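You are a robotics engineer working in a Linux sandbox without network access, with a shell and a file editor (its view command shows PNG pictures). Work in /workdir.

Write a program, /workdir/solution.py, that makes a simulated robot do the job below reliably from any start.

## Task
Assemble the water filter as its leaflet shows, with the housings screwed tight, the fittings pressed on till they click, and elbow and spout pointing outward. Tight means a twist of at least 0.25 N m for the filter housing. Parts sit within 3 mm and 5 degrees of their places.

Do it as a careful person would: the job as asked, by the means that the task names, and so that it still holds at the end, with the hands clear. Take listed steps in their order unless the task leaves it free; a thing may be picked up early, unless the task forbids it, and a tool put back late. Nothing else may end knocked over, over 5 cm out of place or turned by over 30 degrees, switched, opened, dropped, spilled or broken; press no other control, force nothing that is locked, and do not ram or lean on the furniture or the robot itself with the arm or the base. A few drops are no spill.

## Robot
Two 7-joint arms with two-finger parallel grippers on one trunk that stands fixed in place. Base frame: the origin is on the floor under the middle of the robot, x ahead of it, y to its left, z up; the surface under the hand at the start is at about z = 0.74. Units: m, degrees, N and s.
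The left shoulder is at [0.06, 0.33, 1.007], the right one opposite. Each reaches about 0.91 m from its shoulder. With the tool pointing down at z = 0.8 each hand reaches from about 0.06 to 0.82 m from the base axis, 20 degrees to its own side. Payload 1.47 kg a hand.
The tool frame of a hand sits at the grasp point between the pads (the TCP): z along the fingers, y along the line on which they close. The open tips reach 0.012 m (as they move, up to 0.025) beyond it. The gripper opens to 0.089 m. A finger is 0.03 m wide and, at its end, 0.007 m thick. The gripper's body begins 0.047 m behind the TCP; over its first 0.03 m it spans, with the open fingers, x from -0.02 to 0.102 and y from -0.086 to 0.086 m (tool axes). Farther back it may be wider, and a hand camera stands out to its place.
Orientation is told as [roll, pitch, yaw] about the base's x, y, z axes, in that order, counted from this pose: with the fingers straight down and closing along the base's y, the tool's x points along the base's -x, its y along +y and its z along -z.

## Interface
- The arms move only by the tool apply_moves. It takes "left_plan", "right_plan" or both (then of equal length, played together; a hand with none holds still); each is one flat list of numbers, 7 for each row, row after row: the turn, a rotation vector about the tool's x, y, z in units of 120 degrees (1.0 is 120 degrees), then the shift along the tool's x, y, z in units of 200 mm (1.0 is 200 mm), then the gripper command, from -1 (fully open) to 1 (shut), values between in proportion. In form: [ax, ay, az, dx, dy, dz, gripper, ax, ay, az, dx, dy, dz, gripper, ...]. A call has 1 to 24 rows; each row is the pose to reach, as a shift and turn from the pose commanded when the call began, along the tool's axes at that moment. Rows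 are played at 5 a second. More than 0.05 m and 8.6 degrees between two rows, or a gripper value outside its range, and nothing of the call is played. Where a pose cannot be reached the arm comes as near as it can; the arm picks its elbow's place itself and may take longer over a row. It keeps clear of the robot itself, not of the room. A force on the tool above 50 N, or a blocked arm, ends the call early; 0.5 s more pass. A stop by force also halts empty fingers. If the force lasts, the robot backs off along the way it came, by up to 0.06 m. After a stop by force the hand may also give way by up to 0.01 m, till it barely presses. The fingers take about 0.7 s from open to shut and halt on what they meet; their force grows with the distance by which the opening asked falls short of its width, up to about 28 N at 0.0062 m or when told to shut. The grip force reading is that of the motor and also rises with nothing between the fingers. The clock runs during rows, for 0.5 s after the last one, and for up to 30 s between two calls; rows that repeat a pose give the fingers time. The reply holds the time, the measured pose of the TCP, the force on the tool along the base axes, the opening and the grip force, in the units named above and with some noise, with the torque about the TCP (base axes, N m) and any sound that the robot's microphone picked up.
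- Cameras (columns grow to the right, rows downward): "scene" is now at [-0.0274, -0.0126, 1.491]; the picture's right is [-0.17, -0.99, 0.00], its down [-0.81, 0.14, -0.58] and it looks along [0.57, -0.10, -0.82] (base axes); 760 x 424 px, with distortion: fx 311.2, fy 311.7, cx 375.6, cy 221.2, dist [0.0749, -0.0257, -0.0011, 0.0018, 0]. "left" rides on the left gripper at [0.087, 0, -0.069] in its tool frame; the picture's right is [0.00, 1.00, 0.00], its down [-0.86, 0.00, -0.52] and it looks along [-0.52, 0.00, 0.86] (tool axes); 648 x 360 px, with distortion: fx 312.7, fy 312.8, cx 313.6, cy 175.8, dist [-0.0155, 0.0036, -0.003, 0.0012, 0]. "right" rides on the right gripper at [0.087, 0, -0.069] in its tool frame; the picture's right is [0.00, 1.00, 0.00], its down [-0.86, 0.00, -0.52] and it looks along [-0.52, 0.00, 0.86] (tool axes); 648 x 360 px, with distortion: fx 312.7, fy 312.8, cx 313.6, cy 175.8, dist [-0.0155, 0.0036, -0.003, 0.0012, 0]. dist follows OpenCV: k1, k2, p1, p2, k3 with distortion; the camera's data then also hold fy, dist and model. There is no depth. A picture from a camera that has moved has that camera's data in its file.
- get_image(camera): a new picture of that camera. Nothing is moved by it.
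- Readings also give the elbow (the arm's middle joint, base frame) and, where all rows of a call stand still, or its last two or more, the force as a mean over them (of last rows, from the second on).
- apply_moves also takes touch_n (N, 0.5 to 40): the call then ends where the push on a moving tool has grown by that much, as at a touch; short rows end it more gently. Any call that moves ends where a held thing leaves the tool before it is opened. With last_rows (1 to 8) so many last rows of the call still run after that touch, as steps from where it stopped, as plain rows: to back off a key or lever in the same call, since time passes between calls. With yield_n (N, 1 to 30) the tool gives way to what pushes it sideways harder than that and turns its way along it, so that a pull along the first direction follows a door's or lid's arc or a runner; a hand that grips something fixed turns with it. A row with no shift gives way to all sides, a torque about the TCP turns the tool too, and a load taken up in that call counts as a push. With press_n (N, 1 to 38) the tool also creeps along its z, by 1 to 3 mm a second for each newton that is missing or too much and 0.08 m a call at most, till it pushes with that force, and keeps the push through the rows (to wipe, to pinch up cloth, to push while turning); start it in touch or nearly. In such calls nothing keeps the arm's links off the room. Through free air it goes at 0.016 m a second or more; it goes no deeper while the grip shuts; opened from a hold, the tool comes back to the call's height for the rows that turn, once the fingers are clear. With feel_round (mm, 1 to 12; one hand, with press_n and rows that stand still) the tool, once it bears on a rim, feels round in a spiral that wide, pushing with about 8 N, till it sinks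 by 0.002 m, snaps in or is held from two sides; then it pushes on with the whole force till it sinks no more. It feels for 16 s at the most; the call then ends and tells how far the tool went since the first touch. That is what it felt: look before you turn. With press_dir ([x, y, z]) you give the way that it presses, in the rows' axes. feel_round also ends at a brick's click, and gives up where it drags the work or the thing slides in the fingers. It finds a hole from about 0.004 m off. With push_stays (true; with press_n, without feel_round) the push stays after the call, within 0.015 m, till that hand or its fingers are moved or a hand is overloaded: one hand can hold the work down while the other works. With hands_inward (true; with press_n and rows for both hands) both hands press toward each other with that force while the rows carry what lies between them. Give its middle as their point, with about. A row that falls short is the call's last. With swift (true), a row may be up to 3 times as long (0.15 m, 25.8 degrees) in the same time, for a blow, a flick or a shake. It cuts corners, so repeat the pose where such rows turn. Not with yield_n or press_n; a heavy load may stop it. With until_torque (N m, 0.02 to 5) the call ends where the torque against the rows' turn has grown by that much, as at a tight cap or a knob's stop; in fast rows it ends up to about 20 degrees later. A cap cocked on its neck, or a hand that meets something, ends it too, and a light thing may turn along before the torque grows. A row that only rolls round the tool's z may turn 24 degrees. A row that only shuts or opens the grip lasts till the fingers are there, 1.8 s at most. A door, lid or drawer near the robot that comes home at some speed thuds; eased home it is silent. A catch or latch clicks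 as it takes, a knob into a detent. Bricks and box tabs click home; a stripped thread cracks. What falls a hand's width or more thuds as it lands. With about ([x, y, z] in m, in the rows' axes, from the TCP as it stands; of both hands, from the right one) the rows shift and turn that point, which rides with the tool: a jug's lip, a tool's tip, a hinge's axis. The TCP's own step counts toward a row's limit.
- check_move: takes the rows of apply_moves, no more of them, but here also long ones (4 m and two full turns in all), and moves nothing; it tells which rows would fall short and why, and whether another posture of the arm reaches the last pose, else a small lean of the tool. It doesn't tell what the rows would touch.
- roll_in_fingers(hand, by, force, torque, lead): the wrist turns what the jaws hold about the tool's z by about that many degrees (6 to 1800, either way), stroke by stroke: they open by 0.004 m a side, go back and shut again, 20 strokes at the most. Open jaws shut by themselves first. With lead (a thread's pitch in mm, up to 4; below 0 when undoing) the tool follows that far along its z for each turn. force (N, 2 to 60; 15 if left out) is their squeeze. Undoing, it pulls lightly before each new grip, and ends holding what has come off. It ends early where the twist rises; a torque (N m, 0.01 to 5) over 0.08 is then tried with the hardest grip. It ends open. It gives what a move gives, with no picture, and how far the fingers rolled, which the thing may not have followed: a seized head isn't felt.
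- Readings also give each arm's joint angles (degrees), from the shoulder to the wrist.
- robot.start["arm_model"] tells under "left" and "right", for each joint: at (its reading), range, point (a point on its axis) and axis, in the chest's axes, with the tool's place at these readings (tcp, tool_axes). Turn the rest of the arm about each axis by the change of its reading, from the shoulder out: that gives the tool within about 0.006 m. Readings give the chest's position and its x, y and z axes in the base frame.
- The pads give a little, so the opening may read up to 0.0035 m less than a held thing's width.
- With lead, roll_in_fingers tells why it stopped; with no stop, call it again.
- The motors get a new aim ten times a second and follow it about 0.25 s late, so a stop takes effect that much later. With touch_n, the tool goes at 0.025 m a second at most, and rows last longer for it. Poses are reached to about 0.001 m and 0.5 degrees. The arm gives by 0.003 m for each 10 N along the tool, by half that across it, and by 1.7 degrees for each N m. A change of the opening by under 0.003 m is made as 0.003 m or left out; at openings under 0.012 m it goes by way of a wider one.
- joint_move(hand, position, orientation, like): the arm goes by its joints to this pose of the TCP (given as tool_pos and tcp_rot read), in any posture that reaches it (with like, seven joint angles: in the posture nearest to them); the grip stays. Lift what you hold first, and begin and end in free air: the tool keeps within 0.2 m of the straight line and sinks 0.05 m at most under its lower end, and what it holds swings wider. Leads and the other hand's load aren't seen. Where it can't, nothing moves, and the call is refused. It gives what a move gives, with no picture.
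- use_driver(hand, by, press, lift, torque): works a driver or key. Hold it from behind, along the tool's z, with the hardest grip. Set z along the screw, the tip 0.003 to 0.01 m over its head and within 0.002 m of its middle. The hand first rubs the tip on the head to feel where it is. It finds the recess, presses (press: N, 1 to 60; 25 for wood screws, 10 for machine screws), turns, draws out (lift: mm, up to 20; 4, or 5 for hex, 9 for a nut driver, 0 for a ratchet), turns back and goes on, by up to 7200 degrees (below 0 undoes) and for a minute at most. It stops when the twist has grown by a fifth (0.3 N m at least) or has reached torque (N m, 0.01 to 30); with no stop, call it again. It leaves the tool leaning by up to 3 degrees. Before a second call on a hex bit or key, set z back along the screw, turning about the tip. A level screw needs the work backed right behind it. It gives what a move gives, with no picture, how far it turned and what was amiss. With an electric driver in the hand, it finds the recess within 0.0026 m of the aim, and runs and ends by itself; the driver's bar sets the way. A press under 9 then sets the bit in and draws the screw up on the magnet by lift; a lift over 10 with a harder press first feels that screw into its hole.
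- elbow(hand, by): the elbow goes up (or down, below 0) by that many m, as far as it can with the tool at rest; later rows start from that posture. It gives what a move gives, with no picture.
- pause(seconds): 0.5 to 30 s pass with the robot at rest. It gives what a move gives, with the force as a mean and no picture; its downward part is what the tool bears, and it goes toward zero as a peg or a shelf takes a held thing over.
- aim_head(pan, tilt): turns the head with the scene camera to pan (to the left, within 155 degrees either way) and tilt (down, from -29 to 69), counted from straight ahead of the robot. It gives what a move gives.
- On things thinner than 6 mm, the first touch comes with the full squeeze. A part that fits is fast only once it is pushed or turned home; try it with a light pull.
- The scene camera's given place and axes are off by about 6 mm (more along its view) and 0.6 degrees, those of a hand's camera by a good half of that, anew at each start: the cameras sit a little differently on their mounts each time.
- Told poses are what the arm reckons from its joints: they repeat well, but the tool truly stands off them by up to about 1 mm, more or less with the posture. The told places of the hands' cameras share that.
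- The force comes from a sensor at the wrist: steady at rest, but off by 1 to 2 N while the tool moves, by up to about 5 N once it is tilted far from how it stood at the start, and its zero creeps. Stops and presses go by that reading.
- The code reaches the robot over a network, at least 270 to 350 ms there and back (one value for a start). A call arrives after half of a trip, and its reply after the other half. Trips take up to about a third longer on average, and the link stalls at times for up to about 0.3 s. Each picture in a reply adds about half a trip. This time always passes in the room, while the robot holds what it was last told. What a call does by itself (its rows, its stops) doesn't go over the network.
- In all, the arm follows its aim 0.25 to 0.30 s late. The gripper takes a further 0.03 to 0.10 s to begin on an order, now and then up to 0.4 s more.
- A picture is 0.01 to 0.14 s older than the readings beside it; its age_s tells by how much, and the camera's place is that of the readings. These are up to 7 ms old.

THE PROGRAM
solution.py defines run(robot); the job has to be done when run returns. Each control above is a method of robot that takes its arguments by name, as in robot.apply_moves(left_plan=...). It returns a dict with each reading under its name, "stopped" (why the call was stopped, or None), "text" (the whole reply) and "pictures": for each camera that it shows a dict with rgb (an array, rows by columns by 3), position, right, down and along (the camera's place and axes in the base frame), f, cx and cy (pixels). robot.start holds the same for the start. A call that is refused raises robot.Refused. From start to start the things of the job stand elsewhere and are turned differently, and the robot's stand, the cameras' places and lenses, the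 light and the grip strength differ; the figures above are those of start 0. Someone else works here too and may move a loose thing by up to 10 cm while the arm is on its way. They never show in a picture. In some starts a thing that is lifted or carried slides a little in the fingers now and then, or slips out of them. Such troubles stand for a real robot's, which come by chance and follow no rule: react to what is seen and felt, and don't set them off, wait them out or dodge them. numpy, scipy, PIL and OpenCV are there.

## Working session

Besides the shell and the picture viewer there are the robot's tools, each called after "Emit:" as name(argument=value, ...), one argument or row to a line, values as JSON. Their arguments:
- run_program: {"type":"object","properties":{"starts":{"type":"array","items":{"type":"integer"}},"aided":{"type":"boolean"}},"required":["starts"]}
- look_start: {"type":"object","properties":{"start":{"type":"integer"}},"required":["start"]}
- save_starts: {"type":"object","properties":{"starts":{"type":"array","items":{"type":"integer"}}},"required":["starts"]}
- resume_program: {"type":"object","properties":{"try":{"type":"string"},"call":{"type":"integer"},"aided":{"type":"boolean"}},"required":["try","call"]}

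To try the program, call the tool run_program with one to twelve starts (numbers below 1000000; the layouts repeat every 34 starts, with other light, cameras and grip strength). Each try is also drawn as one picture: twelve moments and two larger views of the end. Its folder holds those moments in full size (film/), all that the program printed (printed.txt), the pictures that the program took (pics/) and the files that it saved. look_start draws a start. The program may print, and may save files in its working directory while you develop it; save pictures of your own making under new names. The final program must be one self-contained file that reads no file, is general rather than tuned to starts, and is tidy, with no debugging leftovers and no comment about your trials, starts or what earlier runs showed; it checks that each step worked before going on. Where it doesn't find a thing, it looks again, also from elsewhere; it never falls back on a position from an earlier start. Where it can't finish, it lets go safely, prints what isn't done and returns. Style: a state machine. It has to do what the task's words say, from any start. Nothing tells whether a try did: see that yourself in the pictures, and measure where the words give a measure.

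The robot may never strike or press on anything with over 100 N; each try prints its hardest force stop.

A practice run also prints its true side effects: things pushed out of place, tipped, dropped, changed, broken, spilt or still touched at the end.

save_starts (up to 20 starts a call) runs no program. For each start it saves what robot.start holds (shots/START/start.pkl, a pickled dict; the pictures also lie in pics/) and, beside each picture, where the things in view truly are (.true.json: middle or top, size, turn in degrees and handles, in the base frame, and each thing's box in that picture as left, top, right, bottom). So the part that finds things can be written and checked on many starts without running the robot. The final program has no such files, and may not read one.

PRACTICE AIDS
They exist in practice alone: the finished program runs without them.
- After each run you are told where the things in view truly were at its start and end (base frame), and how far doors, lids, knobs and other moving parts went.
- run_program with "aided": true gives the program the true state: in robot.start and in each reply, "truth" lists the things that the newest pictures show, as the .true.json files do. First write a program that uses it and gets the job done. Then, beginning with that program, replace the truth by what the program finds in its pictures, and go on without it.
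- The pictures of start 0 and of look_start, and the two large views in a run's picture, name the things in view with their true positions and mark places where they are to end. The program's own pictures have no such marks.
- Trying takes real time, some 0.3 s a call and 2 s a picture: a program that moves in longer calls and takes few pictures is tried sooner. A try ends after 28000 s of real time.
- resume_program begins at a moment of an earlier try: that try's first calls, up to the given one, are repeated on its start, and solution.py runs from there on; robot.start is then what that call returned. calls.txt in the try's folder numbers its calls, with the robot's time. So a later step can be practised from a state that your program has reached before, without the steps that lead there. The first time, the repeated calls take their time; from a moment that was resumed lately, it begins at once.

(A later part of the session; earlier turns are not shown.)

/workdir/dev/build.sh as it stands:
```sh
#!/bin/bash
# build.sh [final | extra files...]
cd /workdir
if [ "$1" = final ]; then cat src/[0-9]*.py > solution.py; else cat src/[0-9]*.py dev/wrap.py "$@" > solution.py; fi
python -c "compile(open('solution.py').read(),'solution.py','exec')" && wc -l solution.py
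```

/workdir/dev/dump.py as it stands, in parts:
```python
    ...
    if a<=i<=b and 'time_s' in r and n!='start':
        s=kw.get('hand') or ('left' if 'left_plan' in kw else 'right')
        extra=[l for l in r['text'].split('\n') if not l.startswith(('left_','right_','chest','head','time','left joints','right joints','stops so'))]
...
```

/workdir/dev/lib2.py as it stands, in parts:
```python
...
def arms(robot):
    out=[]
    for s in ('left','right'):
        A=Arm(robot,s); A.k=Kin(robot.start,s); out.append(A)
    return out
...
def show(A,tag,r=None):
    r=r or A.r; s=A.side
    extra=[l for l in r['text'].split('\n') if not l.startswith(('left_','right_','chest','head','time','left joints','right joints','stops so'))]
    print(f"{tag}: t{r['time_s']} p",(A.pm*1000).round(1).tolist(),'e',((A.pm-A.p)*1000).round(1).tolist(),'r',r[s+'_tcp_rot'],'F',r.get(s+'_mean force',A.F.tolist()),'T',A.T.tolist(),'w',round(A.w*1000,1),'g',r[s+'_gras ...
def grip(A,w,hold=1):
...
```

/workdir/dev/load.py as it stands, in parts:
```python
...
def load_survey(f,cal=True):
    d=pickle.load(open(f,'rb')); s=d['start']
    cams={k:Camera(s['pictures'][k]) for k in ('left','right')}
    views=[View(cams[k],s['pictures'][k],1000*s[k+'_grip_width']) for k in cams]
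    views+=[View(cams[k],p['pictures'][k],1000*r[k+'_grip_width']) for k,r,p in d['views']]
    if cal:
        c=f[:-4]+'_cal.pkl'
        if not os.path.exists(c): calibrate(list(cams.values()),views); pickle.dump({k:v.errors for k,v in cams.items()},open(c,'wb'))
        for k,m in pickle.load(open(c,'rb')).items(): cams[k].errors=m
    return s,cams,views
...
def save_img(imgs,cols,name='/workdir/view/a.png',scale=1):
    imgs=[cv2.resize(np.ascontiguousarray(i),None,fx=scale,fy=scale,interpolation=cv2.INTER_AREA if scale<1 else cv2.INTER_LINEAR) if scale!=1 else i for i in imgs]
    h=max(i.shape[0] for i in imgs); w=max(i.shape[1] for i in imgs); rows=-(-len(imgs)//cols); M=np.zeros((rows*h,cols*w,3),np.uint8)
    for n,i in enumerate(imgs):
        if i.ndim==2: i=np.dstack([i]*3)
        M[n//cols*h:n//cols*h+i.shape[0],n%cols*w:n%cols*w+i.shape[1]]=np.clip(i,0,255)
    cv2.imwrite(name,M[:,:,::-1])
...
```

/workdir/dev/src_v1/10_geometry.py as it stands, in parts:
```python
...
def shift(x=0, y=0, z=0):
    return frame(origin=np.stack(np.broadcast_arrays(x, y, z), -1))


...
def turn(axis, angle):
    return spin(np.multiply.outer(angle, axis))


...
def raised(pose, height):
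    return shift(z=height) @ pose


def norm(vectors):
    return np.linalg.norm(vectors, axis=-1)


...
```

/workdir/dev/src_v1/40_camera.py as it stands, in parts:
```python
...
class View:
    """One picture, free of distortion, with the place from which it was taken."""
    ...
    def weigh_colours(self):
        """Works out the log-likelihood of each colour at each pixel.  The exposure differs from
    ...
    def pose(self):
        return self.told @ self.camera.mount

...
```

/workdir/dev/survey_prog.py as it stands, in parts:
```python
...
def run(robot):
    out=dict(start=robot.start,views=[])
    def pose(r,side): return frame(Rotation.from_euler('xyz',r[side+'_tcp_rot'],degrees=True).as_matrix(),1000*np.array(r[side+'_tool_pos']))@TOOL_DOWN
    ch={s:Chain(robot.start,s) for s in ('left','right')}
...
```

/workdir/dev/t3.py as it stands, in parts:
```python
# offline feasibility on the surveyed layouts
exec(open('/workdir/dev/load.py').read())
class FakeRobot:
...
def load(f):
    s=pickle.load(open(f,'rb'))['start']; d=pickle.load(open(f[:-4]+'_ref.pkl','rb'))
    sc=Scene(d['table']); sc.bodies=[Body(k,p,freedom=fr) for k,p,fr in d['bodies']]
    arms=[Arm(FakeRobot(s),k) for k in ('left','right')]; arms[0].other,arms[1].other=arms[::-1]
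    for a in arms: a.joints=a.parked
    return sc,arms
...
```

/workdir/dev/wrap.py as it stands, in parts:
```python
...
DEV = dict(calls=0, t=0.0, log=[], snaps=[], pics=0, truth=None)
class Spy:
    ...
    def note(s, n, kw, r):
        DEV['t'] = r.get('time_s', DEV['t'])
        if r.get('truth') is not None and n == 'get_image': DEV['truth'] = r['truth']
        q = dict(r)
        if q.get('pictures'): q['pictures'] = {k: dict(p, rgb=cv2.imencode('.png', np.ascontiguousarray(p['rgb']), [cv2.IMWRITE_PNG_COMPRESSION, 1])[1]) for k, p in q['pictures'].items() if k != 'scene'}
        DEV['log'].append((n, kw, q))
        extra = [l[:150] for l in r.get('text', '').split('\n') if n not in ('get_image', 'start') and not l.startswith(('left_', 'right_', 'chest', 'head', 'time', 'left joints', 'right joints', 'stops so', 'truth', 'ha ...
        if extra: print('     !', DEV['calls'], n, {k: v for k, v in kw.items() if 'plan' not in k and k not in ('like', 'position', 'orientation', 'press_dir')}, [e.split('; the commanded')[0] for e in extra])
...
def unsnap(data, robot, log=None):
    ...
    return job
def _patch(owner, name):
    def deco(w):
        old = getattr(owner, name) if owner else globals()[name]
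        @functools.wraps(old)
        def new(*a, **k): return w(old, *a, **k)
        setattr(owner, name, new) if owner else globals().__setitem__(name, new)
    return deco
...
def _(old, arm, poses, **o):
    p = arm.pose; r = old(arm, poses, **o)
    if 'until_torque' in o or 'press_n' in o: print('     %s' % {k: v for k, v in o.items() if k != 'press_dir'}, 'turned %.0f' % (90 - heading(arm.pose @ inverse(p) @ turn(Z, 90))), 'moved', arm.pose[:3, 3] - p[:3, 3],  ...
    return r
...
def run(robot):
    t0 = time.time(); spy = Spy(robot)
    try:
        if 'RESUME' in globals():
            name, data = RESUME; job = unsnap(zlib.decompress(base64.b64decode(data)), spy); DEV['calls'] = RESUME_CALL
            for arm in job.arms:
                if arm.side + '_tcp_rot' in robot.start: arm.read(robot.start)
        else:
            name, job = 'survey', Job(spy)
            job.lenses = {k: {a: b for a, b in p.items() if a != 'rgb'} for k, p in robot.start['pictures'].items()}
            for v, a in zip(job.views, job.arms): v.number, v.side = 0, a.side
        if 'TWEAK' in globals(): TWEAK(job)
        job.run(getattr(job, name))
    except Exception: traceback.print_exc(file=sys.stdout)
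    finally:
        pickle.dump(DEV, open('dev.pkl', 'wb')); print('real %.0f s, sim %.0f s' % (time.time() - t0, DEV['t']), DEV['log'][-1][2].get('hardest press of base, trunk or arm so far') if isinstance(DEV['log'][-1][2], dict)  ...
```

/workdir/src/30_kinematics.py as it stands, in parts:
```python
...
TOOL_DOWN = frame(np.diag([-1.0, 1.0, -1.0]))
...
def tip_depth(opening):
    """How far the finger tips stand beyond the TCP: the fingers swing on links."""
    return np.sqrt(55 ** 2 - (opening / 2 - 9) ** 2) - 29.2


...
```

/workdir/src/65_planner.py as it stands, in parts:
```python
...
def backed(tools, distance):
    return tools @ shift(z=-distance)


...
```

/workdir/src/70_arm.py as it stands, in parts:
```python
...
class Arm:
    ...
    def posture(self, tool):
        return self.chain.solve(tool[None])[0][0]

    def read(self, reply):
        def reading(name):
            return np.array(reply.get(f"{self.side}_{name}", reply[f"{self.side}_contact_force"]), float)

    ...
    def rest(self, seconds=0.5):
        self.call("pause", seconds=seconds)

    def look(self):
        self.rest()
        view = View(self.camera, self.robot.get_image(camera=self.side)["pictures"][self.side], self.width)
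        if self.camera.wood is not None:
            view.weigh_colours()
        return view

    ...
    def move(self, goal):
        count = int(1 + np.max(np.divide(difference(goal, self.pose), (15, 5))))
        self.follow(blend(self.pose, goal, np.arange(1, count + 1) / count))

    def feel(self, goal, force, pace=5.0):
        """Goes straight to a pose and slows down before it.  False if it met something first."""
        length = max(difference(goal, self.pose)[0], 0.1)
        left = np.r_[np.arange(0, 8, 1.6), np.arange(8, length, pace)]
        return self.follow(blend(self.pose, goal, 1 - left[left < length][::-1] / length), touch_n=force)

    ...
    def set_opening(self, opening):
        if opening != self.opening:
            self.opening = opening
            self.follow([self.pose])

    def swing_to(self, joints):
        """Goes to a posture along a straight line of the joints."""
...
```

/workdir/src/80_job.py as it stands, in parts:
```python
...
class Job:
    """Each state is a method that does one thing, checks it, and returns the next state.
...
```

```bash
cd /workdir && cat > dev/lg.py <<'EOF'
# helpers to look into a run's dev.pkl
exec(open('/workdir/dev/load.py').read())
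_w=open('/workdir/dev/wrap.py').read()
exec(_w[:_w.index('def _patch')])
class FakeRobot:
    class Refused(Exception): pass
    def __init__(s,start): s.start=start
def rundir(r): return sorted(glob.glob('/workdir/runs/*%s*'%r))[-1]
def getrun(r): return pickle.load(open(rundir(r)+'/dev.pkl','rb'))
def callmap(D):
    out=[];c=0
    for i,(n,kw,q) in enumerate(D['log']):
        if isinstance(q,dict) and n!='start': c+=1
        out.append(c)
    return out
def show(D,a,b,side=None):
    cm=callmap(D)
    for i,(n,kw,q) in enumerate(D['log']):
        if a<=cm[i]<=b:
            if not isinstance(q,dict): print(cm[i],n,'REFUSED',q); continue
            s=side or kw.get('hand') or kw.get('camera') or ('left' if 'left_plan' in kw else 'right' if 'right_plan' in kw else last); last=s
            if n=='get_image': print(cm[i],'image log',i); continue
            rows=np.reshape(kw[s+'_plan'],(-1,7)) if s+'_plan' in kw else None
            print(cm[i],n[:5],'%.0fs'%q['time_s'],s[0],'' if rows is None else '%dr d%s g%.2f'%(len(rows),rows[-1,3:6]*200,rows[-1,6]),{k:v for k,v in kw.items() if k in('touch_n','press_n','until_torque')} or '',np.array(q[s+'_tool_pos'])*1000,np.array(q[s+'_tcp_rot']),'F',np.array(q[s+'_contact_force']),'w%.1f gf%.0f'%(1000*q[s+'_grip_width'],q[s+'_grasp_force']),(q.get('stopped') or '')[-30:])
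def pic(D,i):
    p=list(D['log'][i][2]['pictures'].values())[0]; return cv2.imdecode(p['rgb'],1)
def picat(D,c):
    cm=callmap(D); return [i for i in range(len(cm)) if cm[i]>=c and D['log'][i][0]=='get_image'][0]
def job_at(D,k,views=False):
    return unsnap(D['snaps'][k][3],FakeRobot(D['log'][0][2]),D['log'] if views else None)
def view_at(D,job,i):
    side,p=list(D['log'][i][2]['pictures'].items())[0]; p=dict(p,rgb=cv2.imdecode(p['rgb'],1)); arm=[a for a in job.arms if a.side==side][0]
    q=D['log'][i-1][2]; v=View(arm.camera,p,1000*q[side+'_grip_width']); v.weigh_colours(); return v
EOF
cat > /tmp/a.py <<'EOF'
exec(open('/workdir/dev/lg.py').read())
D=getrun('016_start38')
show(D,46,53); show(D,67,73); show(D,92,96); show(D,105,110); show(D,126,131);show(D,248,254)
D=getrun('016_start31'); show(D,70,79);show(D,119,122)
EOF
python /tmp/a.py; ls -la runs/016_start38/dev.pkl
```

```text
46 joint 119s l   [501.6 202.9 843.5] [ -0.5  -0.1 -52.6] F [ 0.2 -0.8  0. ] w22.3 gf0 
47 pause 121s l   [501.8 203.1 843.9] [ -0.5  -0.3 -52.6] F [0.1 0.2 0.1] w22.3 gf0 
48 image log 48
49 apply 122s l 1r d[ 1.8 -0.5  0.2] g0.51  [500.5 203.9 843.9] [  0.4  -0.9 -52.6] F [-0.4  0.   0.1] w22.3 gf0 
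50 apply 126s l 16r d[ 0.  -0.3 60.2] g0.51 {'touch_n': 5} [501.1 203.4 783.4] [  0.1  -1.3 -52.6] F [-0.4 -0.2  0.3] w22.3 gf0 
51 apply 128s l 1r d[-0.  0.  0.] g1.00  [501.3 203.3 783.9] [  0.2  -1.3 -52.7] F [ 0.2 -0.4  1.2] w9.3 gf28 
52 apply 129s l 13r d[ -1.    0.2 -45. ] g1.00 {'touch_n': 20} [500.9 203.7 796.8] [  0.1  -1.3 -52.6] F [-0.2 -0.2  0. ] w0.0 gf20 d pose is now the measured one
53 pause 132s l   [501.  203.6 796.6] [  0.1  -1.3 -52.6] F [-0.3 -0.4 -0.1] w0.0 gf20 
67 image log 67
68 apply 156s l 1r d[ 1.  -1.1  0.2] g0.51  [541.  315.1 843.8] [  0.3  -1.3 120.6] F [0.2 0.1 0.1] w22.0 gf0 
69 apply 160s l 16r d[ 0.9  0.4 60.1] g0.51 {'touch_n': 5} [540.5 314.9 783.5] [  0.6  -0.8 121.1] F [ 0.  -0.2  0. ] w22.0 gf0 
70 apply 161s l 1r d[ 0. -0.  0.] g1.00  [540.3 314.8 783.4] [  0.6  -0.8 121.1] F [ 0.1  0.  -0.1] w9.6 gf28 
71 apply 164s l 13r d[ -0.6   0.5 -45. ] g1.00 {'touch_n': 20} [540.1 314.7 828.2] [  0.5  -0.8 121.1] F [0.2 0.1 0. ] w9.6 gf28 
72 joint 166s l   [640.9 191.3 870.5] [ -0.2  -0.5 142.6] F [-0.1 -0.2  0.1] w9.6 gf28 
73 joint 169s l   [674.8  43.2 848.3] [ -0.1  -0.1 164.8] F [ 0.  -0.1 -0.1] w9.6 gf28 
92 image log 92
93 apply 200s r 1r d[ 0.1 -0.   0.1] g0.51  [485.9 215.1 841.5] [  2.9  11.6 160.8] F [0.1 0.  0.1] w21.7 gf0 
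94 apply 205s r 16r d[ 0.2  0.1 60.4] g0.51 {'touch_n': 5} [496.2 207.7 782.1] [  2.9  11.6 160.2] F [0.4 0.4 0.1] w21.7 gf0 
95 apply 206s r 1r d[0. 0. 0.] g1.00  [495.9 207.8 784.1] [  2.5  11.7 160.2] F [-0.5  0.2  3.2] w0.0 gf22 
96 apply 207s r 1r d[0. 0. 0.] g0.51  [496.7 207.2 782.1] [  2.6  11.7 160.2] F [ 0.8 -0.1  0.8] w22.0 gf0 
105 image log 105
106 apply 225s r 1r d[ 0.2  0.2 -0.2] g0.51  [481.  216.5 840.9] [ -3.1 -11.3 -23.7] F [0.6 0.2 0.2] w22.0 gf0 
107 apply 229s r 16r d[ 0.5 -0.4 60.3] g0.51 {'touch_n': 5} [489.7 208.  781.3] [ -3.1 -11.3 -23.7] F [0.7 0.5 0.7] w22.0 gf0 
108 apply 231s r 1r d[-0. -0.  0.] g1.00  [489.4 208.2 782.1] [ -3.  -11.4 -23.7] F [ 0.1 -0.2  2.3] w8.7 gf28 
109 apply 232s r 13r d[ -8.9  -2.3 -44.1] g1.00 {'touch_n': 20} [489.4 207.6 801.3] [ -3.1 -11.3 -23.7] F [0.6 0.2 0.2] w0.0 gf23 d pose is now the measured one
110 pause 235s r   [489.3 207.8 801.3] [ -3.1 -11.3 -23.7] F [ 0.6  0.3 -0.1] w0.0 gf22 
126 image log 126
127 apply 264s l 1r d[ 2.9 -1.8 -0.1] g0.51  [531.  411.8 843.3] [  0.7  -1.4 158.5] F [ 0.3 -0.4 -0.2] w21.7 gf0 
128 apply 268s l 16r d[-0.5 -0.2 60. ] g0.51 {'touch_n': 5} [529.1 412.2 784.2] [  0.7  -1.5 158. ] F [ 0.  -0.1  0.2] w21.7 gf0 
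129 apply 270s l 1r d[ 0. -0.  0.] g1.00  [529.5 412.5 785.2] [  0.8  -1.4 158.1] F [0.3 0.7 2.1] w8.1 gf28 
130 apply 271s l 13r d[ -1.1   0.6 -45. ] g1.00 {'touch_n': 20} [528.1 411.6 789.1] [  0.7  -1.5 158. ] F [-0.5 -0.4  0.1] w0.0 gf23 d pose is now the measured one
131 pause 273s l   [528.1 411.7 789. ] [  0.7  -1.5 158. ] F [-0.2 -0.3  0.4] w0.0 gf23 
248 image log 248
249 apply 486s l 1r d[-0.7 -0.3  0.5] g-0.29  [443.5 408.5 882.8] [  0.4 -15.2  85.6] F [-0.1  0.4  0.3] w57.3 gf0 
250 apply 490s l 16r d[ 0.3  0.3 59.1] g-0.29 {'touch_n': 5} [443.5 423.7 826.5] [  0.  -15.2  85.8] F [0.3 0.5 0.3] w57.3 gf0 
251 apply 492s l 1r d[0. 0. 0.] g1.00  [444.  423.5 826.7] [  0.  -14.8  85.3] F [-0.1  0.9  2.7] w38.1 gf28 
252 apply 495s l 13r d[-11.5   0.  -43.5] g1.00 {'touch_n': 20} [443.6 423.5 871.4] [ -0.1 -14.8  85.3] F [-0.4  0.7 -1.2] w38.1 gf28 
253 joint 497s l   [534.4  86.3 927.5] [  0.4 -14.3  11.6] F [-1.6 -2.5  0.2] w0.0 gf21 d pose is now the measured one
254 pause 500s l   [536.2  92.9 928. ] [  0.5 -14.5  12.6] F [-0.3 -0.2  0.9] w0.0 gf22 
70 image log 70
71 apply 150s l 1r d[-0.2  1.2 -0.4] g0.51  [492.3 305.2 843.4] [ 0.1  0.  87.7] F [-0.1  0.2 -0.1] w22.4 gf0 
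72 apply 154s l 16r d[-0.1 -0.1 60.8] g0.51 {'touch_n': 5} [492.1 305.5 782.1] [ 0.1  0.  87.7] F [-0.2  0.   0.2] w22.4 gf0 
73 apply 156s l 1r d[-0.  0.  0.] g1.00  [492.1 305.5 782.3] [-0.4  0.  87.7] F [-0.3  0.   0.1] w9.1 gf28 
74 apply 159s l 13r d[  0.   -0.3 -45. ] g1.00 {'touch_n': 20} [492.7 305.5 827.3] [ 0.   0.  87.7] F [-0.2  0.1 -0.2] w9.1 gf28 
75 joint 161s l   [540.4 161.9 874.9] [ -0.1   0.  118.9] F [-0.3  0.3  0.1] w4.4 gf26 
76 joint 163s l   [613.5 -61.7 846.7] [ -0.3   0.2 150.1] F [-0.4  0.4 -0.2] w4.4 gf26 
77 pause 166s l   [613.6 -61.4 847.2] [ -0.3   0.2 150. ] F [-0.3  0.3 -0.1] w4.4 gf26 
78 joint 169s l   [ 269.6  370.2 1129.4] [  0.1  -0.1 -69.9] F [-0.3 -0.1  0.1] w4.4 gf25 
79 joint 171s r   [ 551.4 -169.2  974.7] [ 0.1 -4.8 60. ] F [ 0.  -0.1  0.2] w88.9 gf0 
-rw-r--r-- 1 agent agent 83556732 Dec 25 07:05 runs/016_start38/dev.pklTraceback (most recent call last):
  File "/tmp/a.py", line 4, in <module>
    D=getrun('016_start31'); show(D,70,79);show(D,119,122)
                                           ~~~~^^^^^^^^^^^
  File "<string>", line 21, in show
UnboundLocalError: cannot access local variable 'last' where it is not associated with a value
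```

```bash
cd /workdir && cat > /tmp/ringtest.py <<'EOF'

def run(robot):
    spy=Spy(robot); job=Job(spy); a=job.arms[0]
    def say(t): print(t,a.pose[:3,3],a.force,'w%.1f'%a.width)
    def shot(n): cv2.imwrite(n+'.png',a.look().rgb[:,:,::-1])
    a.other.swing_to(a.other.parked)
    for k,(y,lean,op) in enumerate(((218,0,0),(305,0,54),(392,30,0))):
        T=shift(470,y,758.3)@turn(Z,90)@turn(Y,lean)@TOOL_DOWN@shift(z=(7 if lean==0 else 1)-tip_depth(56))
        a.set_opening(70); a.swing_to(a.posture(backed(T,60))); a.feel(T,5); say('down'); shot('r%d_0'%k)
        a.set_opening(op); a.rest(); say('shut'); shot('r%d_1'%k)
        a.move(raised(T,50)); say('up'); shot('r%d_2'%k)
        a.swing_to(a.posture(raised(T,150)@turn(Z,40))); a.swing_to(a.posture(raised(T,50)));say('swung'); shot('r%d_3'%k)
        a.feel(T,4); say('back'); a.set_opening(70); a.move(backed(T,60))
    pickle.dump(DEV, open('dev.pkl', 'wb'))
EOF
dev/build.sh /tmp/ringtest.py
```

```text
2327 solution.py
```

Emit:
run_program(
  starts=[31],
  aided=true,
)

```text
start 31: the program crashed; ended at 29 s after 15 calls; force stops 0; side effects: none; picture: runs/017_start31/film.png
truly, at the start (base frame, m): filter base middle [0.57, 0.005, 0.771], turned -90.0 degrees; sealing ring middle [0.47, 0.392, 0.758], turned -90.0 degrees; sediment cartridge middle [0.63, 0.308, 0.798], turned 67.0 degrees; cartridge plug middle [0.555, 0.375, 0.765], turned -90.0 degrees; sealing ring middle [0.47, 0.305, 0.758], turned -90.0 degrees; carbon cartridge middle [0.377, 0.33, 0.79], turned 46.0 degrees; cartridge plug middle [0.555, 0.305, 0.765], turned -90.0 degrees; sealing ring middle [0.47, 0.218, 0.758], turned -90.0 degrees; resin cartridge middle [0.428, 0.049, 0.79], turned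 2.0 degrees; cartridge plug middle [0.677, 0.16, 0.755], turned 176.0 degrees; filter housing middle [0.547, -0.455, 0.772], turned -90.0 degrees; filter housing middle [0.65, -0.295, 0.81], turned -90.0 degrees; filter housing middle [0.719, -0.168, 0.772], turned -17.0 degrees; inlet elbow middle [0.642, -0.411, 0.755], turned 30.0 degrees; pressure gauge middle [0.465, -0.295, 0.765], turned -90.0 degrees; flow knob middle [0.452, -0.042, 0.752], turned -151.0 degrees
truly, at the end (base frame, m): filter base middle [0.57, 0.005, 0.771], turned -90.0 degrees; sealing ring middle [0.558, 0.351, 0.763], turned -117.0 degrees; sediment cartridge middle [0.778, 0.24, 0.759], turned -30.0 degrees; sealing ring middle [0.519, 0.281, 0.783], turned -119.0 degrees; carbon cartridge middle [0.377, 0.33, 0.79], turned 46.0 degrees; cartridge plug middle [0.588, 0.228, 0.797], turned -120.0 degrees; sealing ring middle [0.486, 0.214, 0.805], turned -114.0 degrees; resin cartridge middle [0.428, 0.049, 0.79], turned 2.0 degrees; filter housing middle [0.547, -0.455, 0.772], turned -90.0 degrees; filter housing middle [0.65, -0.295, 0.81], turned -90.0 degrees; filter housing middle [0.721, -0.169, 0.772], turned -17.0 degrees; inlet elbow middle [0.642, -0.411, 0.755], turned 30.0 degrees; pressure gauge middle [0.465, -0.295, 0.765], turned -90.0 degrees; flow knob middle [0.452, -0.042, 0.752], turned -151.0 degrees; filter spout middle [0.55, -0.335, 0.836], turned 90.0 degrees; cartridge board middle [0.59, 0.221, 0.784], turned -119.0 degrees
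down [469.7 217.9 773.4] [-0.1 -0.2  0. ] w69.9
shut [470.3 218.  774.8] [-0.   0.1  3.3] w35.9
up [469.1 217.1 822.7] [-0.1 -0.1 -6. ] w35.9
     ! 15 joint_move {'hand': 'left'} ['stopped (left hand): the held thing left the tool']
Traceback (most recent call last):
  File "solution.py", line 2325, in run
    a.swing_to(a.posture(raised(T,150)@turn(Z,40))); a.swing_to(a.posture(raised(T,50)));say('swung'); shot('r%d_3'%k)
                                                     ~~~~~~~~~~^^^^^^^^^^^^^^^^^^^^^^^^^
  File "solution.py", line 1759, in swing_to
    self.call("joint_move", hand=self.side, position=(way[-1, :3, 3] / 1000).tolist(),
    ~~~~~~~~~^^^^^^^^^^^^^^^^^^^^^^^^^^^^^^^^^^^^^^^^^^^^^^^^^^^^^^^^^^^^^^^^^^^^^^^^^
  File "solution.py", line 1705, in call
    raise Mishap(self.stopped.split(": ")[-1].split(";")[0])
<run_path>.Mishap: the held thing left the tool
```

```bash
cd /workdir && python - <<'EOF'
exec(open('/workdir/dev/load.py').read())
save_img([cv2.imread('runs/017_start31/r0_%d.png'%i)[:,:,::-1] for i in range(3)],2)
EOF
```

```text
(no output)
```

View /workdir/view/a.png

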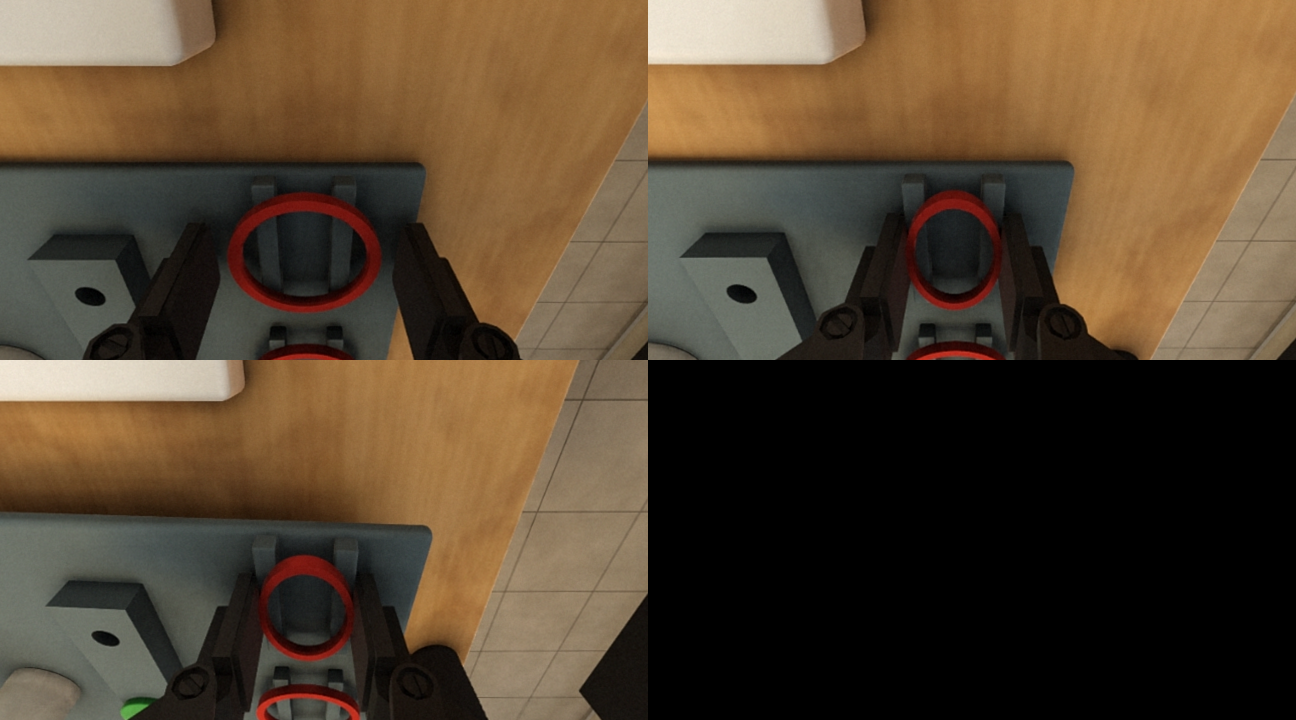

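```bash
cd /workdir && cat > /tmp/ringtest.py <<'EOF'

def run(robot):
    spy=Spy(robot); job=Job(spy); a=job.arms[0]
    def say(t): print(t,a.pose[:3,3],a.force,'w%.1f gf%.1f'%(a.width,DEV['log'][-1][2].get('left_grasp_force',-1)))
    def shot(n):
        cv2.imwrite(n+'.png',a.look().rgb[:,:,::-1])
        print('   ',[(t['centre'],t['tilt']) for t in DEV['truth'] if 'ring' in t['name'] and norm(1000*np.array(t['centre'])-a.pose[:3,3])<70])
    a.other.swing_to(a.other.parked)
    for k,(y,lean,op,cy) in enumerate(((218,0,54,-82),(305,0,50,5),(392,30,53,92))):
      try:
        G=turn(Y,lean)@TOOL_DOWN@shift(x=0 if lean==0 else 6,z=(6 if lean==0 else 4)-tip_depth(56))
        T=shift(470,y,758.3)@turn(Z,90)@G; S=shift(602,cy,778.5)@turn(Z,150 if k else 120)@G
        a.set_opening(70); a.swing_to(a.posture(backed(T,80))); a.feel(T,5); say('down')
        a.set_opening(op); a.rest(); say('shut')
        a.move(raised(T,70)); say('up'); shot('r%d_0'%k)
        a.swing_to(a.posture(raised(T,150)@turn(Z,40))); a.swing_to(a.posture(raised(S,80)));a.move(raised(S,30));say('swung'); shot('r%d_1'%k)
        a.feel(S,3,1.6); say('on'); shot('r%d_2'%k); a.set_opening(66); a.move(backed(S,80)); shot('r%d_3'%k)
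      except Mishap as e: print(e); a.move(raised(a.pose,50))
    pickle.dump(DEV, open('dev.pkl', 'wb'))
EOF
dev/build.sh /tmp/ringtest.py
```

```text
2332 solution.py
```

Emit:
run_program(
  starts=[31],
  aided=true,
)

```text
start 31: the program ran to its end; ended at 306 s after 97 calls; force stops 0; side effects: none; picture: runs/018_start31/film.png
truly, at the start (base frame, m): filter base middle [0.57, 0.005, 0.771], turned -90.0 degrees; sealing ring middle [0.47, 0.392, 0.758], turned -90.0 degrees; sediment cartridge middle [0.63, 0.308, 0.798], turned 67.0 degrees; cartridge plug middle [0.555, 0.375, 0.765], turned -90.0 degrees; sealing ring middle [0.47, 0.305, 0.758], turned -90.0 degrees; carbon cartridge middle [0.377, 0.33, 0.79], turned 46.0 degrees; cartridge plug middle [0.555, 0.305, 0.765], turned -90.0 degrees; sealing ring middle [0.47, 0.218, 0.758], turned -90.0 degrees; resin cartridge middle [0.428, 0.049, 0.79], turned 2.0 degrees; cartridge plug middle [0.677, 0.16, 0.755], turned 176.0 degrees; filter housing middle [0.547, -0.455, 0.772], turned -90.0 degrees; filter housing middle [0.65, -0.295, 0.81], turned -90.0 degrees; filter housing middle [0.719, -0.168, 0.772], turned -17.0 degrees; inlet elbow middle [0.642, -0.411, 0.755], turned 30.0 degrees; pressure gauge middle [0.465, -0.295, 0.765], turned -90.0 degrees; flow knob middle [0.452, -0.042, 0.752], turned -151.0 degrees
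truly, at the end (base frame, m): filter base middle [0.57, 0.005, 0.771], turned -90.0 degrees; sealing ring middle [0.471, 0.393, 0.758], turned -90.0 degrees; sediment cartridge middle [0.63, 0.309, 0.798], turned 65.0 degrees; cartridge plug middle [0.555, 0.375, 0.765], turned -90.0 degrees; sealing ring middle [0.47, 0.305, 0.758], turned -91.0 degrees; carbon cartridge middle [0.377, 0.33, 0.79], turned 46.0 degrees; cartridge plug middle [0.555, 0.305, 0.765], turned -90.0 degrees; sealing ring middle [0.469, 0.218, 0.758], turned -90.0 degrees; resin cartridge middle [0.428, 0.049, 0.79], turned 2.0 degrees; cartridge plug middle [0.677, 0.16, 0.755], turned 176.0 degrees; filter housing middle [0.547, -0.455, 0.772], turned -90.0 degrees; filter housing middle [0.65, -0.295, 0.81], turned -90.0 degrees; filter housing middle [0.719, -0.168, 0.772], turned -17.0 degrees; inlet elbow middle [0.642, -0.411, 0.755], turned 30.0 degrees; pressure gauge middle [0.465, -0.295, 0.765], turned -90.0 degrees; flow knob middle [0.452, -0.042, 0.752], turned -151.0 degrees
down [470.  217.9 775. ] [ 0.  -0.1 -0.2] w69.9 gf0.1
shut [469.8 217.9 774.8] [-0.  -0.1  0. ] w54.3 gf1.3
up [470.  218.  844.9] [-0.1 -0.2 -0.2] w54.1 gf0.1
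    []
swung [601.5 -82.  824.6] [ 0.1 -0.1 -0.2] w54.1 gf0.0
    []
     ! 15 apply_moves {'touch_n': 3} ['stopped in row 19 (left hand): the force on the tool changed by as much as was asked']
on [602.1 -82.1 798.7] [-0.2  0.1  0.5] w54.1 gf0.3
    []
    []
down [470.6 304.9 774.3] [0.1 0.  0. ] w69.9 gf0.1
shut [470.5 304.9 774.5] [0.  0.  0.3] w50.4 gf1.3
up [469.8 305.  844.8] [ 0.   0.  -0.4] w49.9 gf0.2
    []
swung [602.4   5.  825.4] [0.1 0.  0.1] w49.9 gf0.1
    []
     ! 35 apply_moves {'touch_n': 3} ['stopped in row 18 (left hand): the force on the tool changed by as much as was asked']
on [602.1   4.8 799.7] [-0.2  0.5  0.4] w49.9 gf0.5
    []
    []
down [470.5 395.7 777.2] [-0.1  0.4 -0.3] w69.9 gf0.1
shut [470.4 395.9 777.2] [-0.2  0.4 -0.2] w53.6 gf0.1
up [469.6 396.2 847.4] [-0.2  0.5 -0.3] w52.8 gf0.0
    []
     ! 52 apply_moves {} ['left hand out of reach, approached as far as the arm can: row 1 (row 1: joint 4 at its end (1 is at the shoulder); short by 0.01 m and 1.0 degrees)']
     ! 53 apply_moves {} ['left hand out of reach, approached as far as the arm can: row 1 (row 1: joint 4 at its end (1 is at the shoulder); short by 0.012 m and 1.0 degrees)']
     ! 54 apply_moves {} ['left hand out of reach, approached as far as the arm can: row 4 (row 4: the arm is stretched; short by 0.006 m and 1.0 degrees)']
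     ! 55 apply_moves {} ['left hand out of reach, approached as far as the arm can: row 1 (row 1: the arm is stretched; short by 0.015 m and 2.0 degrees)']
swung [  11.7  319.5 1909.8] [-0.5  1.  -0.5] w52.8 gf0.0
    []
     ! 91 apply_moves {'touch_n': 3} ['stopped in row 3 (left hand): the force on the tool changed by as much as was asked']
on [591.8  97.4 803.5] [-0.6 -0.2  0.8] w52.8 gf0.0
    []
    []
```

```bash
cd /workdir && python - <<'EOF'
exec(open('/workdir/dev/lg.py').read())
D=getrun('018_start31'); show(D,2,9);show(D,22,29)
save_img([cv2.imread('runs/018_start31/r%d_0.png'%i)[:,:,::-1] for i in range(2)],2)
EOF
ls runs/018_start31/film
```

```text
2 apply 7s l 1r d[0. 0. 0.] g-0.57  [ 386.5  254.5 1067.8] [ 0.  -0.1  0. ] F [ 0.  -0.1  0. ] w69.9 gf0 
3 joint 10s l   [469.9 218.1 854.5] [ 0.  -0.1 90.1] F [-0.3 -0.1 -0.2] w69.9 gf0 
4 apply 14s l 20r d[ 0.2 -0.1 79.8] g-0.57 {'touch_n': 5} [470.  217.9 775. ] [ 0.  0. 90.] F [ 0.  -0.1 -0.2] w69.9 gf0 
5 apply 16s l 1r d[0. 0. 0.] g-0.21  [469.8 217.9 774.8] [-0.1  0.  90. ] F [-0.1 -0.1  0. ] w54.3 gf1 
6 pause 17s l   [469.8 217.9 774.8] [-0.1  0.  90. ] F [ 0.  -0.1 -0.2] w54.3 gf1 
7 apply 19s l 5r d[ -0.1  -0.3 -69.9] g-0.21  [470.  218.  844.9] [-0.1  0.  90. ] F [-0.1 -0.2 -0.2] w54.1 gf0 
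8 pause 20s l   [470.2 218.  844.8] [-0.1  0.  90. ] F [ 0.1 -0.2 -0.1] w54.1 gf0 
9 image log 9
22 apply 42s l 1r d[ 0. -0.  0.] g-0.57  [601.7 -81.7 875.1] [  0.    0.2 120.4] F [ 0.1 -0.1 -0.3] w69.9 gf0 
23 joint 45s l   [469.5 305.2 855.2] [-0.2 -0.1 90.2] F [ 0.2 -0.1 -0.3] w69.9 gf0 
24 apply 50s l 20r d[ 0.3 -0.2 80.5] g-0.57 {'touch_n': 5} [470.6 304.9 774.3] [ 0.3  0.1 89.8] F [0.1 0.  0. ] w69.9 gf0 
25 apply 51s l 1r d[0. 0. 0.] g-0.12  [470.7 304.9 774.7] [ 0.2  0.1 89.8] F [-0.2  0.   0.4] w50.4 gf1 
26 pause 53s l   [470.5 304.9 774.5] [ 0.3  0.1 89.8] F [-0.2  0.1  0.3] w50.4 gf1 
27 apply 55s l 5r d[  0.    0.9 -70.2] g-0.12  [469.8 305.  844.8] [ 0.   0.1 89.8] F [ 0.   0.  -0.4] w49.9 gf0 
28 pause 56s l   [469.7 305.  844.3] [ 0.   0.1 89.8] F [-0.2 -0.1 -0.5] w49.9 gf0 
29 image log 29
00_0s.png
01_20s.png
02_39s.png
03_58s.png
04_75s.png
05_95s.png
06_116s.png
07_150s.png
08_184s.png
09_218s.png
10_269s.png
11_306s.png
```

View /workdir/view/a.png

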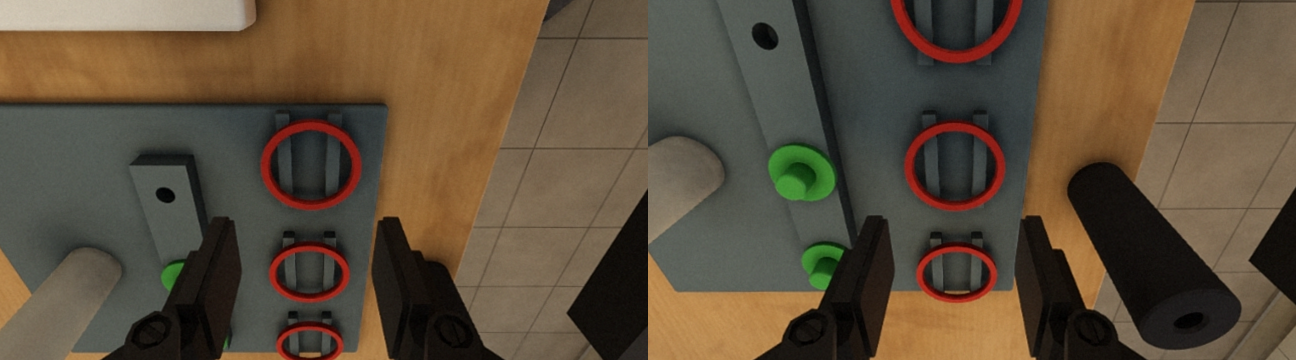

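```bash
cd /workdir && F='snap [0-9]+ (decide|reach|grasp|insert|check|align) $|route room 35 2|the force on the tool changed'; grep -v -E "$F" runs/016_start43/printed.txt | cut -c1-170 | head -75; echo; grep -v -E "$F|^     held sup 0\.[6-9]|^     base sup 0\.[5-9]" runs/016_start34/printed.txt | cut -c1-170 | head -72
```

```text
     0 s call 0 snap 0 survey 
     find gauge False [array([ 558.7, -255.8,  778.5]), array([ 554.3, -239.4,  782.6]), array([ 437. , -420.4,  753.4])] 
     find gauge False [array([ 558.7, -255.8,  778.5]), array([ 553. , -239.4,  783. ]), array([ 554.3, -239.4,  782.6])] 
     cpu 47 s
    54 s call 32 snap 2 hunt missing ['gauge']
     find gauge True [ 554.6 -247.8  765.2] truth-est [-0.6  0.8 -0.2] tilt 0/0
== left ring step 1 cost 3.2 lean 0/0 w9 at [506.7 226.  758.7] tilt 0
     confirm ring True sup 0.64 match 0.99 [ 0.  -0.1  0. ] [-0.  -0.  -0.4] truth-est [ 0.2  0.1 -0.7] tilt 0/0
   121 s call 52 snap 6 carry  w 10.1
     held sup 0.62 tool [ 0.3 -0.2 -0.4] [ 0.2 -2.3  0.1] log 56 truth-est [-0.1  0.1 -0.3] tilt 1/2
     base sup 0.60 [ 0.4  0.1 -0.3] [-0.15, -0.13, -0.03]
     held sup 0.65 tool [-0.3 -0.1 -0.2] [ 0.1 -0.2 -0. ] log 59 truth-est [0.1 0.5 0.1] tilt 2/1
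     base sup 0.60 [-0.1  0.  -0.3] [-0.12, -0.13, -0.05]
     held sup 0.65 tool [-0.1  0.1 -0.2] [ 0.1  0.2 -0. ] log 63 truth-est [-0.   0.9 -0.4] tilt 2/0
     base sup 0.58 [ 0.   0.  -0.2] [-0.12, -0.11, 0.07]
   140 s call 66 snap 9 release height 17.8 F [-0.3  0.2  0.5] w 9.7
     base sup 0.63 [-0.3  0.2 -0.4] [-0.08, -0.03, -0.07]
     confirm ring True sup 0.61 match 0.23 [ 0.2 -0.3 -0.9] [-3.8 -0.9  0. ] truth-est [-0.5  1.   0.2] tilt 0/4
== left ring step 2 cost 4.7 lean 0/0 w9 at [512.7 312.8 758.7] tilt 0
     confirm ring True sup 0.78 match 0.99 [0.7 0.3 0. ] [ 0.  -0.  -0.4] truth-est [-0.5 -0.1 -0.7] tilt 0/0
   160 s call 78 snap 14 carry  w 9.2
     held sup 0.65 tool [-0.6  0.7 -1.1] [-0.4 -1.8  0.1] log 82 truth-est [0.2 1.  0.2] tilt 1/2
     base sup 0.59 [ 0.6  0.3 -0. ] [0.01, -0.09, 0.27]
     held sup 0.72 tool [-0.2 -0.2  0.2] [-0.   0.1  0. ] log 86 truth-est [-0.1  0.9  0.2] tilt 2/0
     base sup 0.57 [-0.2 -0.1 -0.4] [-0.05, -0.07, 0.13]
   177 s call 89 snap 17 release height 18.3 F [-0.3  0.3  0.7] w 9.2
     base sup 0.59 [-0.3  0.1 -0.1] [-0.07, -0.11, -0.28]
     confirm ring True sup 0.90 match 0.54 [-0.5 -0.6  8.7] [-13.8   3.2   0.1] truth-est [0.5 0.5 1.6] tilt 15/14
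While in 'check': the ring is not seen at its seat
   181 s call 93 snap 19 recover 
   184 s call 94 snap 21 hunt missing ['ring']
     find ring True [650.8 -77.1 789.7] truth-est [ 0.2  0.1 -0.7] tilt 15/17
== left ring step 2 cost 5.2 lean 0/0 w9 at [518.7 399.5 758.7] tilt 0
     confirm ring True sup 0.71 match 0.99 [ 0.3 -0.   0. ] [-0.  -0.  -0.5] truth-est [ 0.   0.5 -0.7] tilt 0/0
   224 s call 114 snap 25 carry  w 10.1
     held sup 0.58 tool [-0.4  0.5 -1.2] [-0.4 -1.4  0.1] log 118 truth-est [0.4 0.6 0.1] tilt 3/1
     base sup 0.59 [-0.3 -0.1 -0.4] [-0.1, 0.06, 0.0]
     held sup 0.73 tool [ 0.1  0.1 -0.1] [-0.2  0.8 -0. ] log 122 truth-est [-0.2  0.4 -0.5] tilt 3/1
     base sup 0.59 [ 0.1  0.2 -0. ] [-0.1, 0.11, -0.04]
   243 s call 125 snap 28 release height 18.1 F [ 0.3 -0.9  1.1] w 10.1
     base sup 0.60 [-0.  -0.  -0.3] [-0.11, -0.05, -0.01]
     confirm ring False sup 0.90 match -0.07 [ 0.3 -0.7 -0.1] [-5.8  2.8 -0. ] truth-est [ 0.3  0.1 -0.7] tilt 0/0
While in 'check': the ring is not seen at its seat
   247 s call 129 snap 30 recover 
   250 s call 130 snap 32 hunt missing ['ring']
     find ring False [] 
   267 s call 140 snap 34 hunt missing ['ring']
     find ring False [] 
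   287 s call 151 snap 36 hunt missing ['ring']
     find ring False [] 
   308 s call 161 snap 38 hunt missing ['ring']
     find ring False [] 
   331 s call 171 snap 40 hunt missing ['ring']
     find ring False [] 
   352 s call 181 snap 42 hunt missing ['ring']
     find ring False [] 
   369 s call 190 snap 44 hunt missing ['ring']
     find ring False [] 
   391 s call 202 snap 46 hunt missing ['ring']
     find ring False [] 
   412 s call 213 snap 48 hunt missing ['ring']
     find ring False [] 
   433 s call 223 snap 50 hunt missing ['ring']
     find ring False [] 
== right housing ASIDE [ 660.1 -214.5  748. ] tilt 0 cost 5.9 lean 13/75 w52 at [ 644.6 -229.1  774.4] tilt 88
     confirm housing True sup 0.50 match 0.73 [-0.  -1.9 -0.5] [ 0.2 -0.6  1.2] truth-est [0.4 3.  2.1] tilt 90/87
While in 'grasp': the fingers closed to 56 mm on the housing
   479 s call 242 snap 54 recover 
== right housing ASIDE [ 660.  -214.5  748. ] tilt 0 cost 5.9 lean 12/75 w56 at [ 644.6 -231.   773.9] tilt 87
     confirm housing True sup 0.52 match 0.72 [-0.5 -0.   3.5] [-0.8  2.  -1.6] truth-est [ 1.9  0.  -1.4] tilt 90/89
While in 'reach': things near the housing are not where they were
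   490 s call 248 snap 57 recover 
   494 s call 249 snap 59 hunt missing ['ring']
     find ring False [] 
   512 s call 259 snap 61 hunt missing ['ring']

     0 s call 0 snap 0 survey 
     cpu 42 s
== right ring step 2 cost 2.6 lean 0/0 w9 at [419.3 117.5 759.4] tilt 180
     confirm ring True sup 0.90 match 0.95 [-0.2  1.2 -0. ] [ 1.1  0.3 -0. ] truth-est [ 0.8 -0.7 -1.4] tilt 0/179
   103 s call 40 snap 4 carry  w 9.2
   124 s call 54 snap 7 release height 18.3 F [0.2 0.3 0.3] w 9.2
     confirm ring True sup 0.85 match 0.25 [ 0.1  1.  -0.4] [ 0.  -0.7 -0. ] truth-est [ 0.2 -1.1 -0.3] tilt 0/1
== left ring step 1 cost 3.5 lean 0/0 w9 at [419.5 204.6 758.7] tilt 0
     confirm ring True sup 0.74 match 0.98 [-0.  -0.7  0. ] [-0.  -0.  -0.5] truth-est [ 0.6  1.1 -0.7] tilt 0/0
   149 s call 67 snap 12 carry  w 9.2
   168 s call 80 snap 15 release height 18.9 F [0.  0.1 0.3] w 9.2
     confirm ring True sup 0.85 match 0.27 [ 0.1 -0.1  0.3] [ 0.8 -0.1 -0. ] truth-est [ 0.3  0.8 -1. ] tilt 0/1
== left ring step 0 cost 3.3 lean 1/0 w9 at [419.5 291.3 759.2] tilt 1
     confirm ring True sup 0.88 match 0.96 [0.  0.  1.1] [-2.1 -1.5 -0. ] truth-est [ 0.4  0.6 -2.3] tilt 0/1
While in 'grasp': the fingers closed to 0 mm on the ring
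   189 s call 92 snap 20 recover 
== left ring step 0 cost 2.9 lean 1/0 w9 at [419.6 291.4 760.3] tilt 1
     confirm ring True sup 0.91 match 0.94 [-1.6 -0.9 -0.1] [ 0.   1.4 -0. ] truth-est [ 0.   0.5 -2.2] tilt 0/1
While in 'grasp': the fingers closed to 0 mm on the ring
   207 s call 101 snap 24 recover 
== left ring step 0 cost 2.7 lean 1/0 w9 at [418.  290.5 760.2] tilt 1
     confirm ring True sup 0.88 match 0.96 [ 5.3 -3.8 -0.4] [ 0.8  0.7 -0.1] truth-est [ 0.7  1.4 -1.8] tilt 0/2
While in 'reach': things near the ring are not where they were
   215 s call 106 snap 27 recover 
== left ring step 0 cost 2.7 lean 2/0 w9 at [423.3 286.6 759.8] tilt 2
     confirm ring True sup 0.90 match 0.95 [0.  0.1 0.1] [ 0.  -0.1 -0. ] truth-est [ 0.7  1.2 -1.9] tilt 0/1
     ! 114 apply_moves {'touch_n': 20} ['stopped in row 3 (left hand): the held thing left the tool']
While in 'grasp': the held thing left the tool
   230 s call 114 snap 31 recover 
   234 s call 116 snap 33 hunt missing ['ring']
     find ring True [424.8 284.2 758.7] truth-est [ 0.2  0.8 -0.7] tilt 0/0
== left ring step 0 cost 3.5 lean 0/0 w9 at [424.8 284.2 758.7] tilt 0
     confirm ring True sup 0.79 match 0.98 [-0.3  0.8  0. ] [-0.   0.  -0.5] truth-est [ 0.5  0.1 -0.7] tilt 0/0
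   263 s call 133 snap 37 carry  w 9.6
     held sup 0.58 tool [-0.2  1.2 -1.6] [-0.7 -2.3  0. ] log 137 truth-est [ 1.1  0.8 -1.1] tilt 3/2
   284 s call 147 snap 40 release height 18.7 F [ 0.4 -0.1  0.4] w 9.6
     confirm ring True sup 0.81 match 0.27 [-0.5 -0.1  0.7] [-0.5 -0.2 -0. ] truth-est [ 0.8  0.4 -1.4] tilt 0/1
== right resin step 5 cost 0.9 lean 0/0 w38 at [341.4 101.6 790. ] tilt 0
     confirm resin True sup 0.82 match 0.45 [-0.  -0.3  0. ] [-0. -0. -0.] truth-est [ 0.6  0.8 -0. ] tilt 0/0
   314 s call 160 snap 45 carry  w 37.6
   334 s call 170 snap 48 release height 1.4 F [ 0.2 -0.   1.3] w 37.6
     confirm resin True sup 0.81 match 0.69 [ 1.3 -0.3 -0.7] [-0.9 -2.4  0. ] truth-est [ 0.4 -0.3  0.7] tilt 0/3
== left carbon step 4 cost 0.9 lean 0/0 w38 at [457.4 406.9 790. ] tilt 0
     confirm carbon True sup 0.93 match 0.96 [ 0.  -0.6  0. ] [ 0. -0. -0.] truth-est [-0.4  0.7  0. ] tilt 0/0
   361 s call 183 snap 53 carry  w 37.3
   382 s call 194 snap 56 release height 0.3 F [-0.2  0.1  0.9] w 37.3
     confirm carbon True sup 0.81 match 0.61 [0.9 0.2 0.4] [ 0.4 -0.2 -0. ] truth-est [-0.3  0.4 -0.4] tilt 0/1
== left sediment step 3 cost 0.8 lean 0/0 w38 at [618.6 225.1 798. ] tilt 0
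     confirm sediment True sup 0.89 match 0.73 [0.2 0.  0. ] [-0.   0.  -0.1] truth-est [0.2 0.9 0. ] tilt 0/0
   407 s call 207 snap 61 carry  w 36.0
   426 s call 218 snap 64 release height 1.1 F [-0.4  0.1  0.7] w 36.0
     confirm sediment False sup 0.79 match 0.15 [1.  0.5 0.7] [ 1.1 -2.2 -0. ] truth-est [0.3 0.5 0. ] tilt 0/0
While in 'check': the sediment is not seen at its seat
   430 s call 222 snap 66 recover 
   434 s call 223 snap 68 hunt missing ['sediment']
     find sediment True [ 418.2 -118.8  826. ] truth-est [ 0.8 -0.2 -0. ] tilt 0/0
== left plug step 8 cost 2.1 lean 0/0 w16 at [590.5  48.1 755. ] tilt 0
     confirm plug True sup 0.71 match 0.98 [0.4 0.1 0. ] [ 0.   0.  -0.3] truth-est [ 0.1  0.8 -0. ] tilt 0/0
   473 s call 243 snap 72 carry  w 15.8
   495 s call 257 snap 75 release height 1.3 F [-0.1  0.2  0.6] w 15.8
     confirm plug True sup 0.67 match 0.94 [ 0.4 -0.   0.3] [-1.2  1.5 -0. ] truth-est [ 0.4  0.7 -0.3] tilt 0/2
== left plug step 7 cost 2.2 lean 0/0 w16 at [504.4 274.3 765. ] tilt 0
     confirm plug True sup 0.77 match 0.98 [ 0.2 -0.4  0. ] [ 0.   0.  -0.5] truth-est [ 0.4  1.  -0. ] tilt 0/0
   517 s call 269 snap 80 carry  w 15.8
   539 s call 283 snap 83 release height 0.8 F [-0.2 -0.   0.7] w 15.5
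     confirm plug True sup 0.68 match 0.97 [0.5 1.5 1.9] [ 0.2 -0.4 -0.1] truth-est [-0.2  0.3 -1.9] tilt 0/0
== left plug step 6 cost 4.4 lean 26/15 w16 at [533.4 131.7 762.3] tilt 41
     confirm plug True sup 0.74 match 0.96 [ 1.9 -0.9  1.5] [-0.5 -0.9 -0.2] truth-est [-1.3  2.3 -1.8] tilt 40/40
   563 s call 296 snap 88 carry  w 15.8
   586 s call 310 snap 91 release height 1.0 F [-0.2  0.2  0.7] w 15.8
     confirm plug True sup 0.85 match 0.56 [ 0.5 -0.4  1.1] [ 6.7  0.8 -0. ] truth-est [ 0.1  1.6 -1.1] tilt 0/7
While in 'check': the plug is not seen at its seat
```

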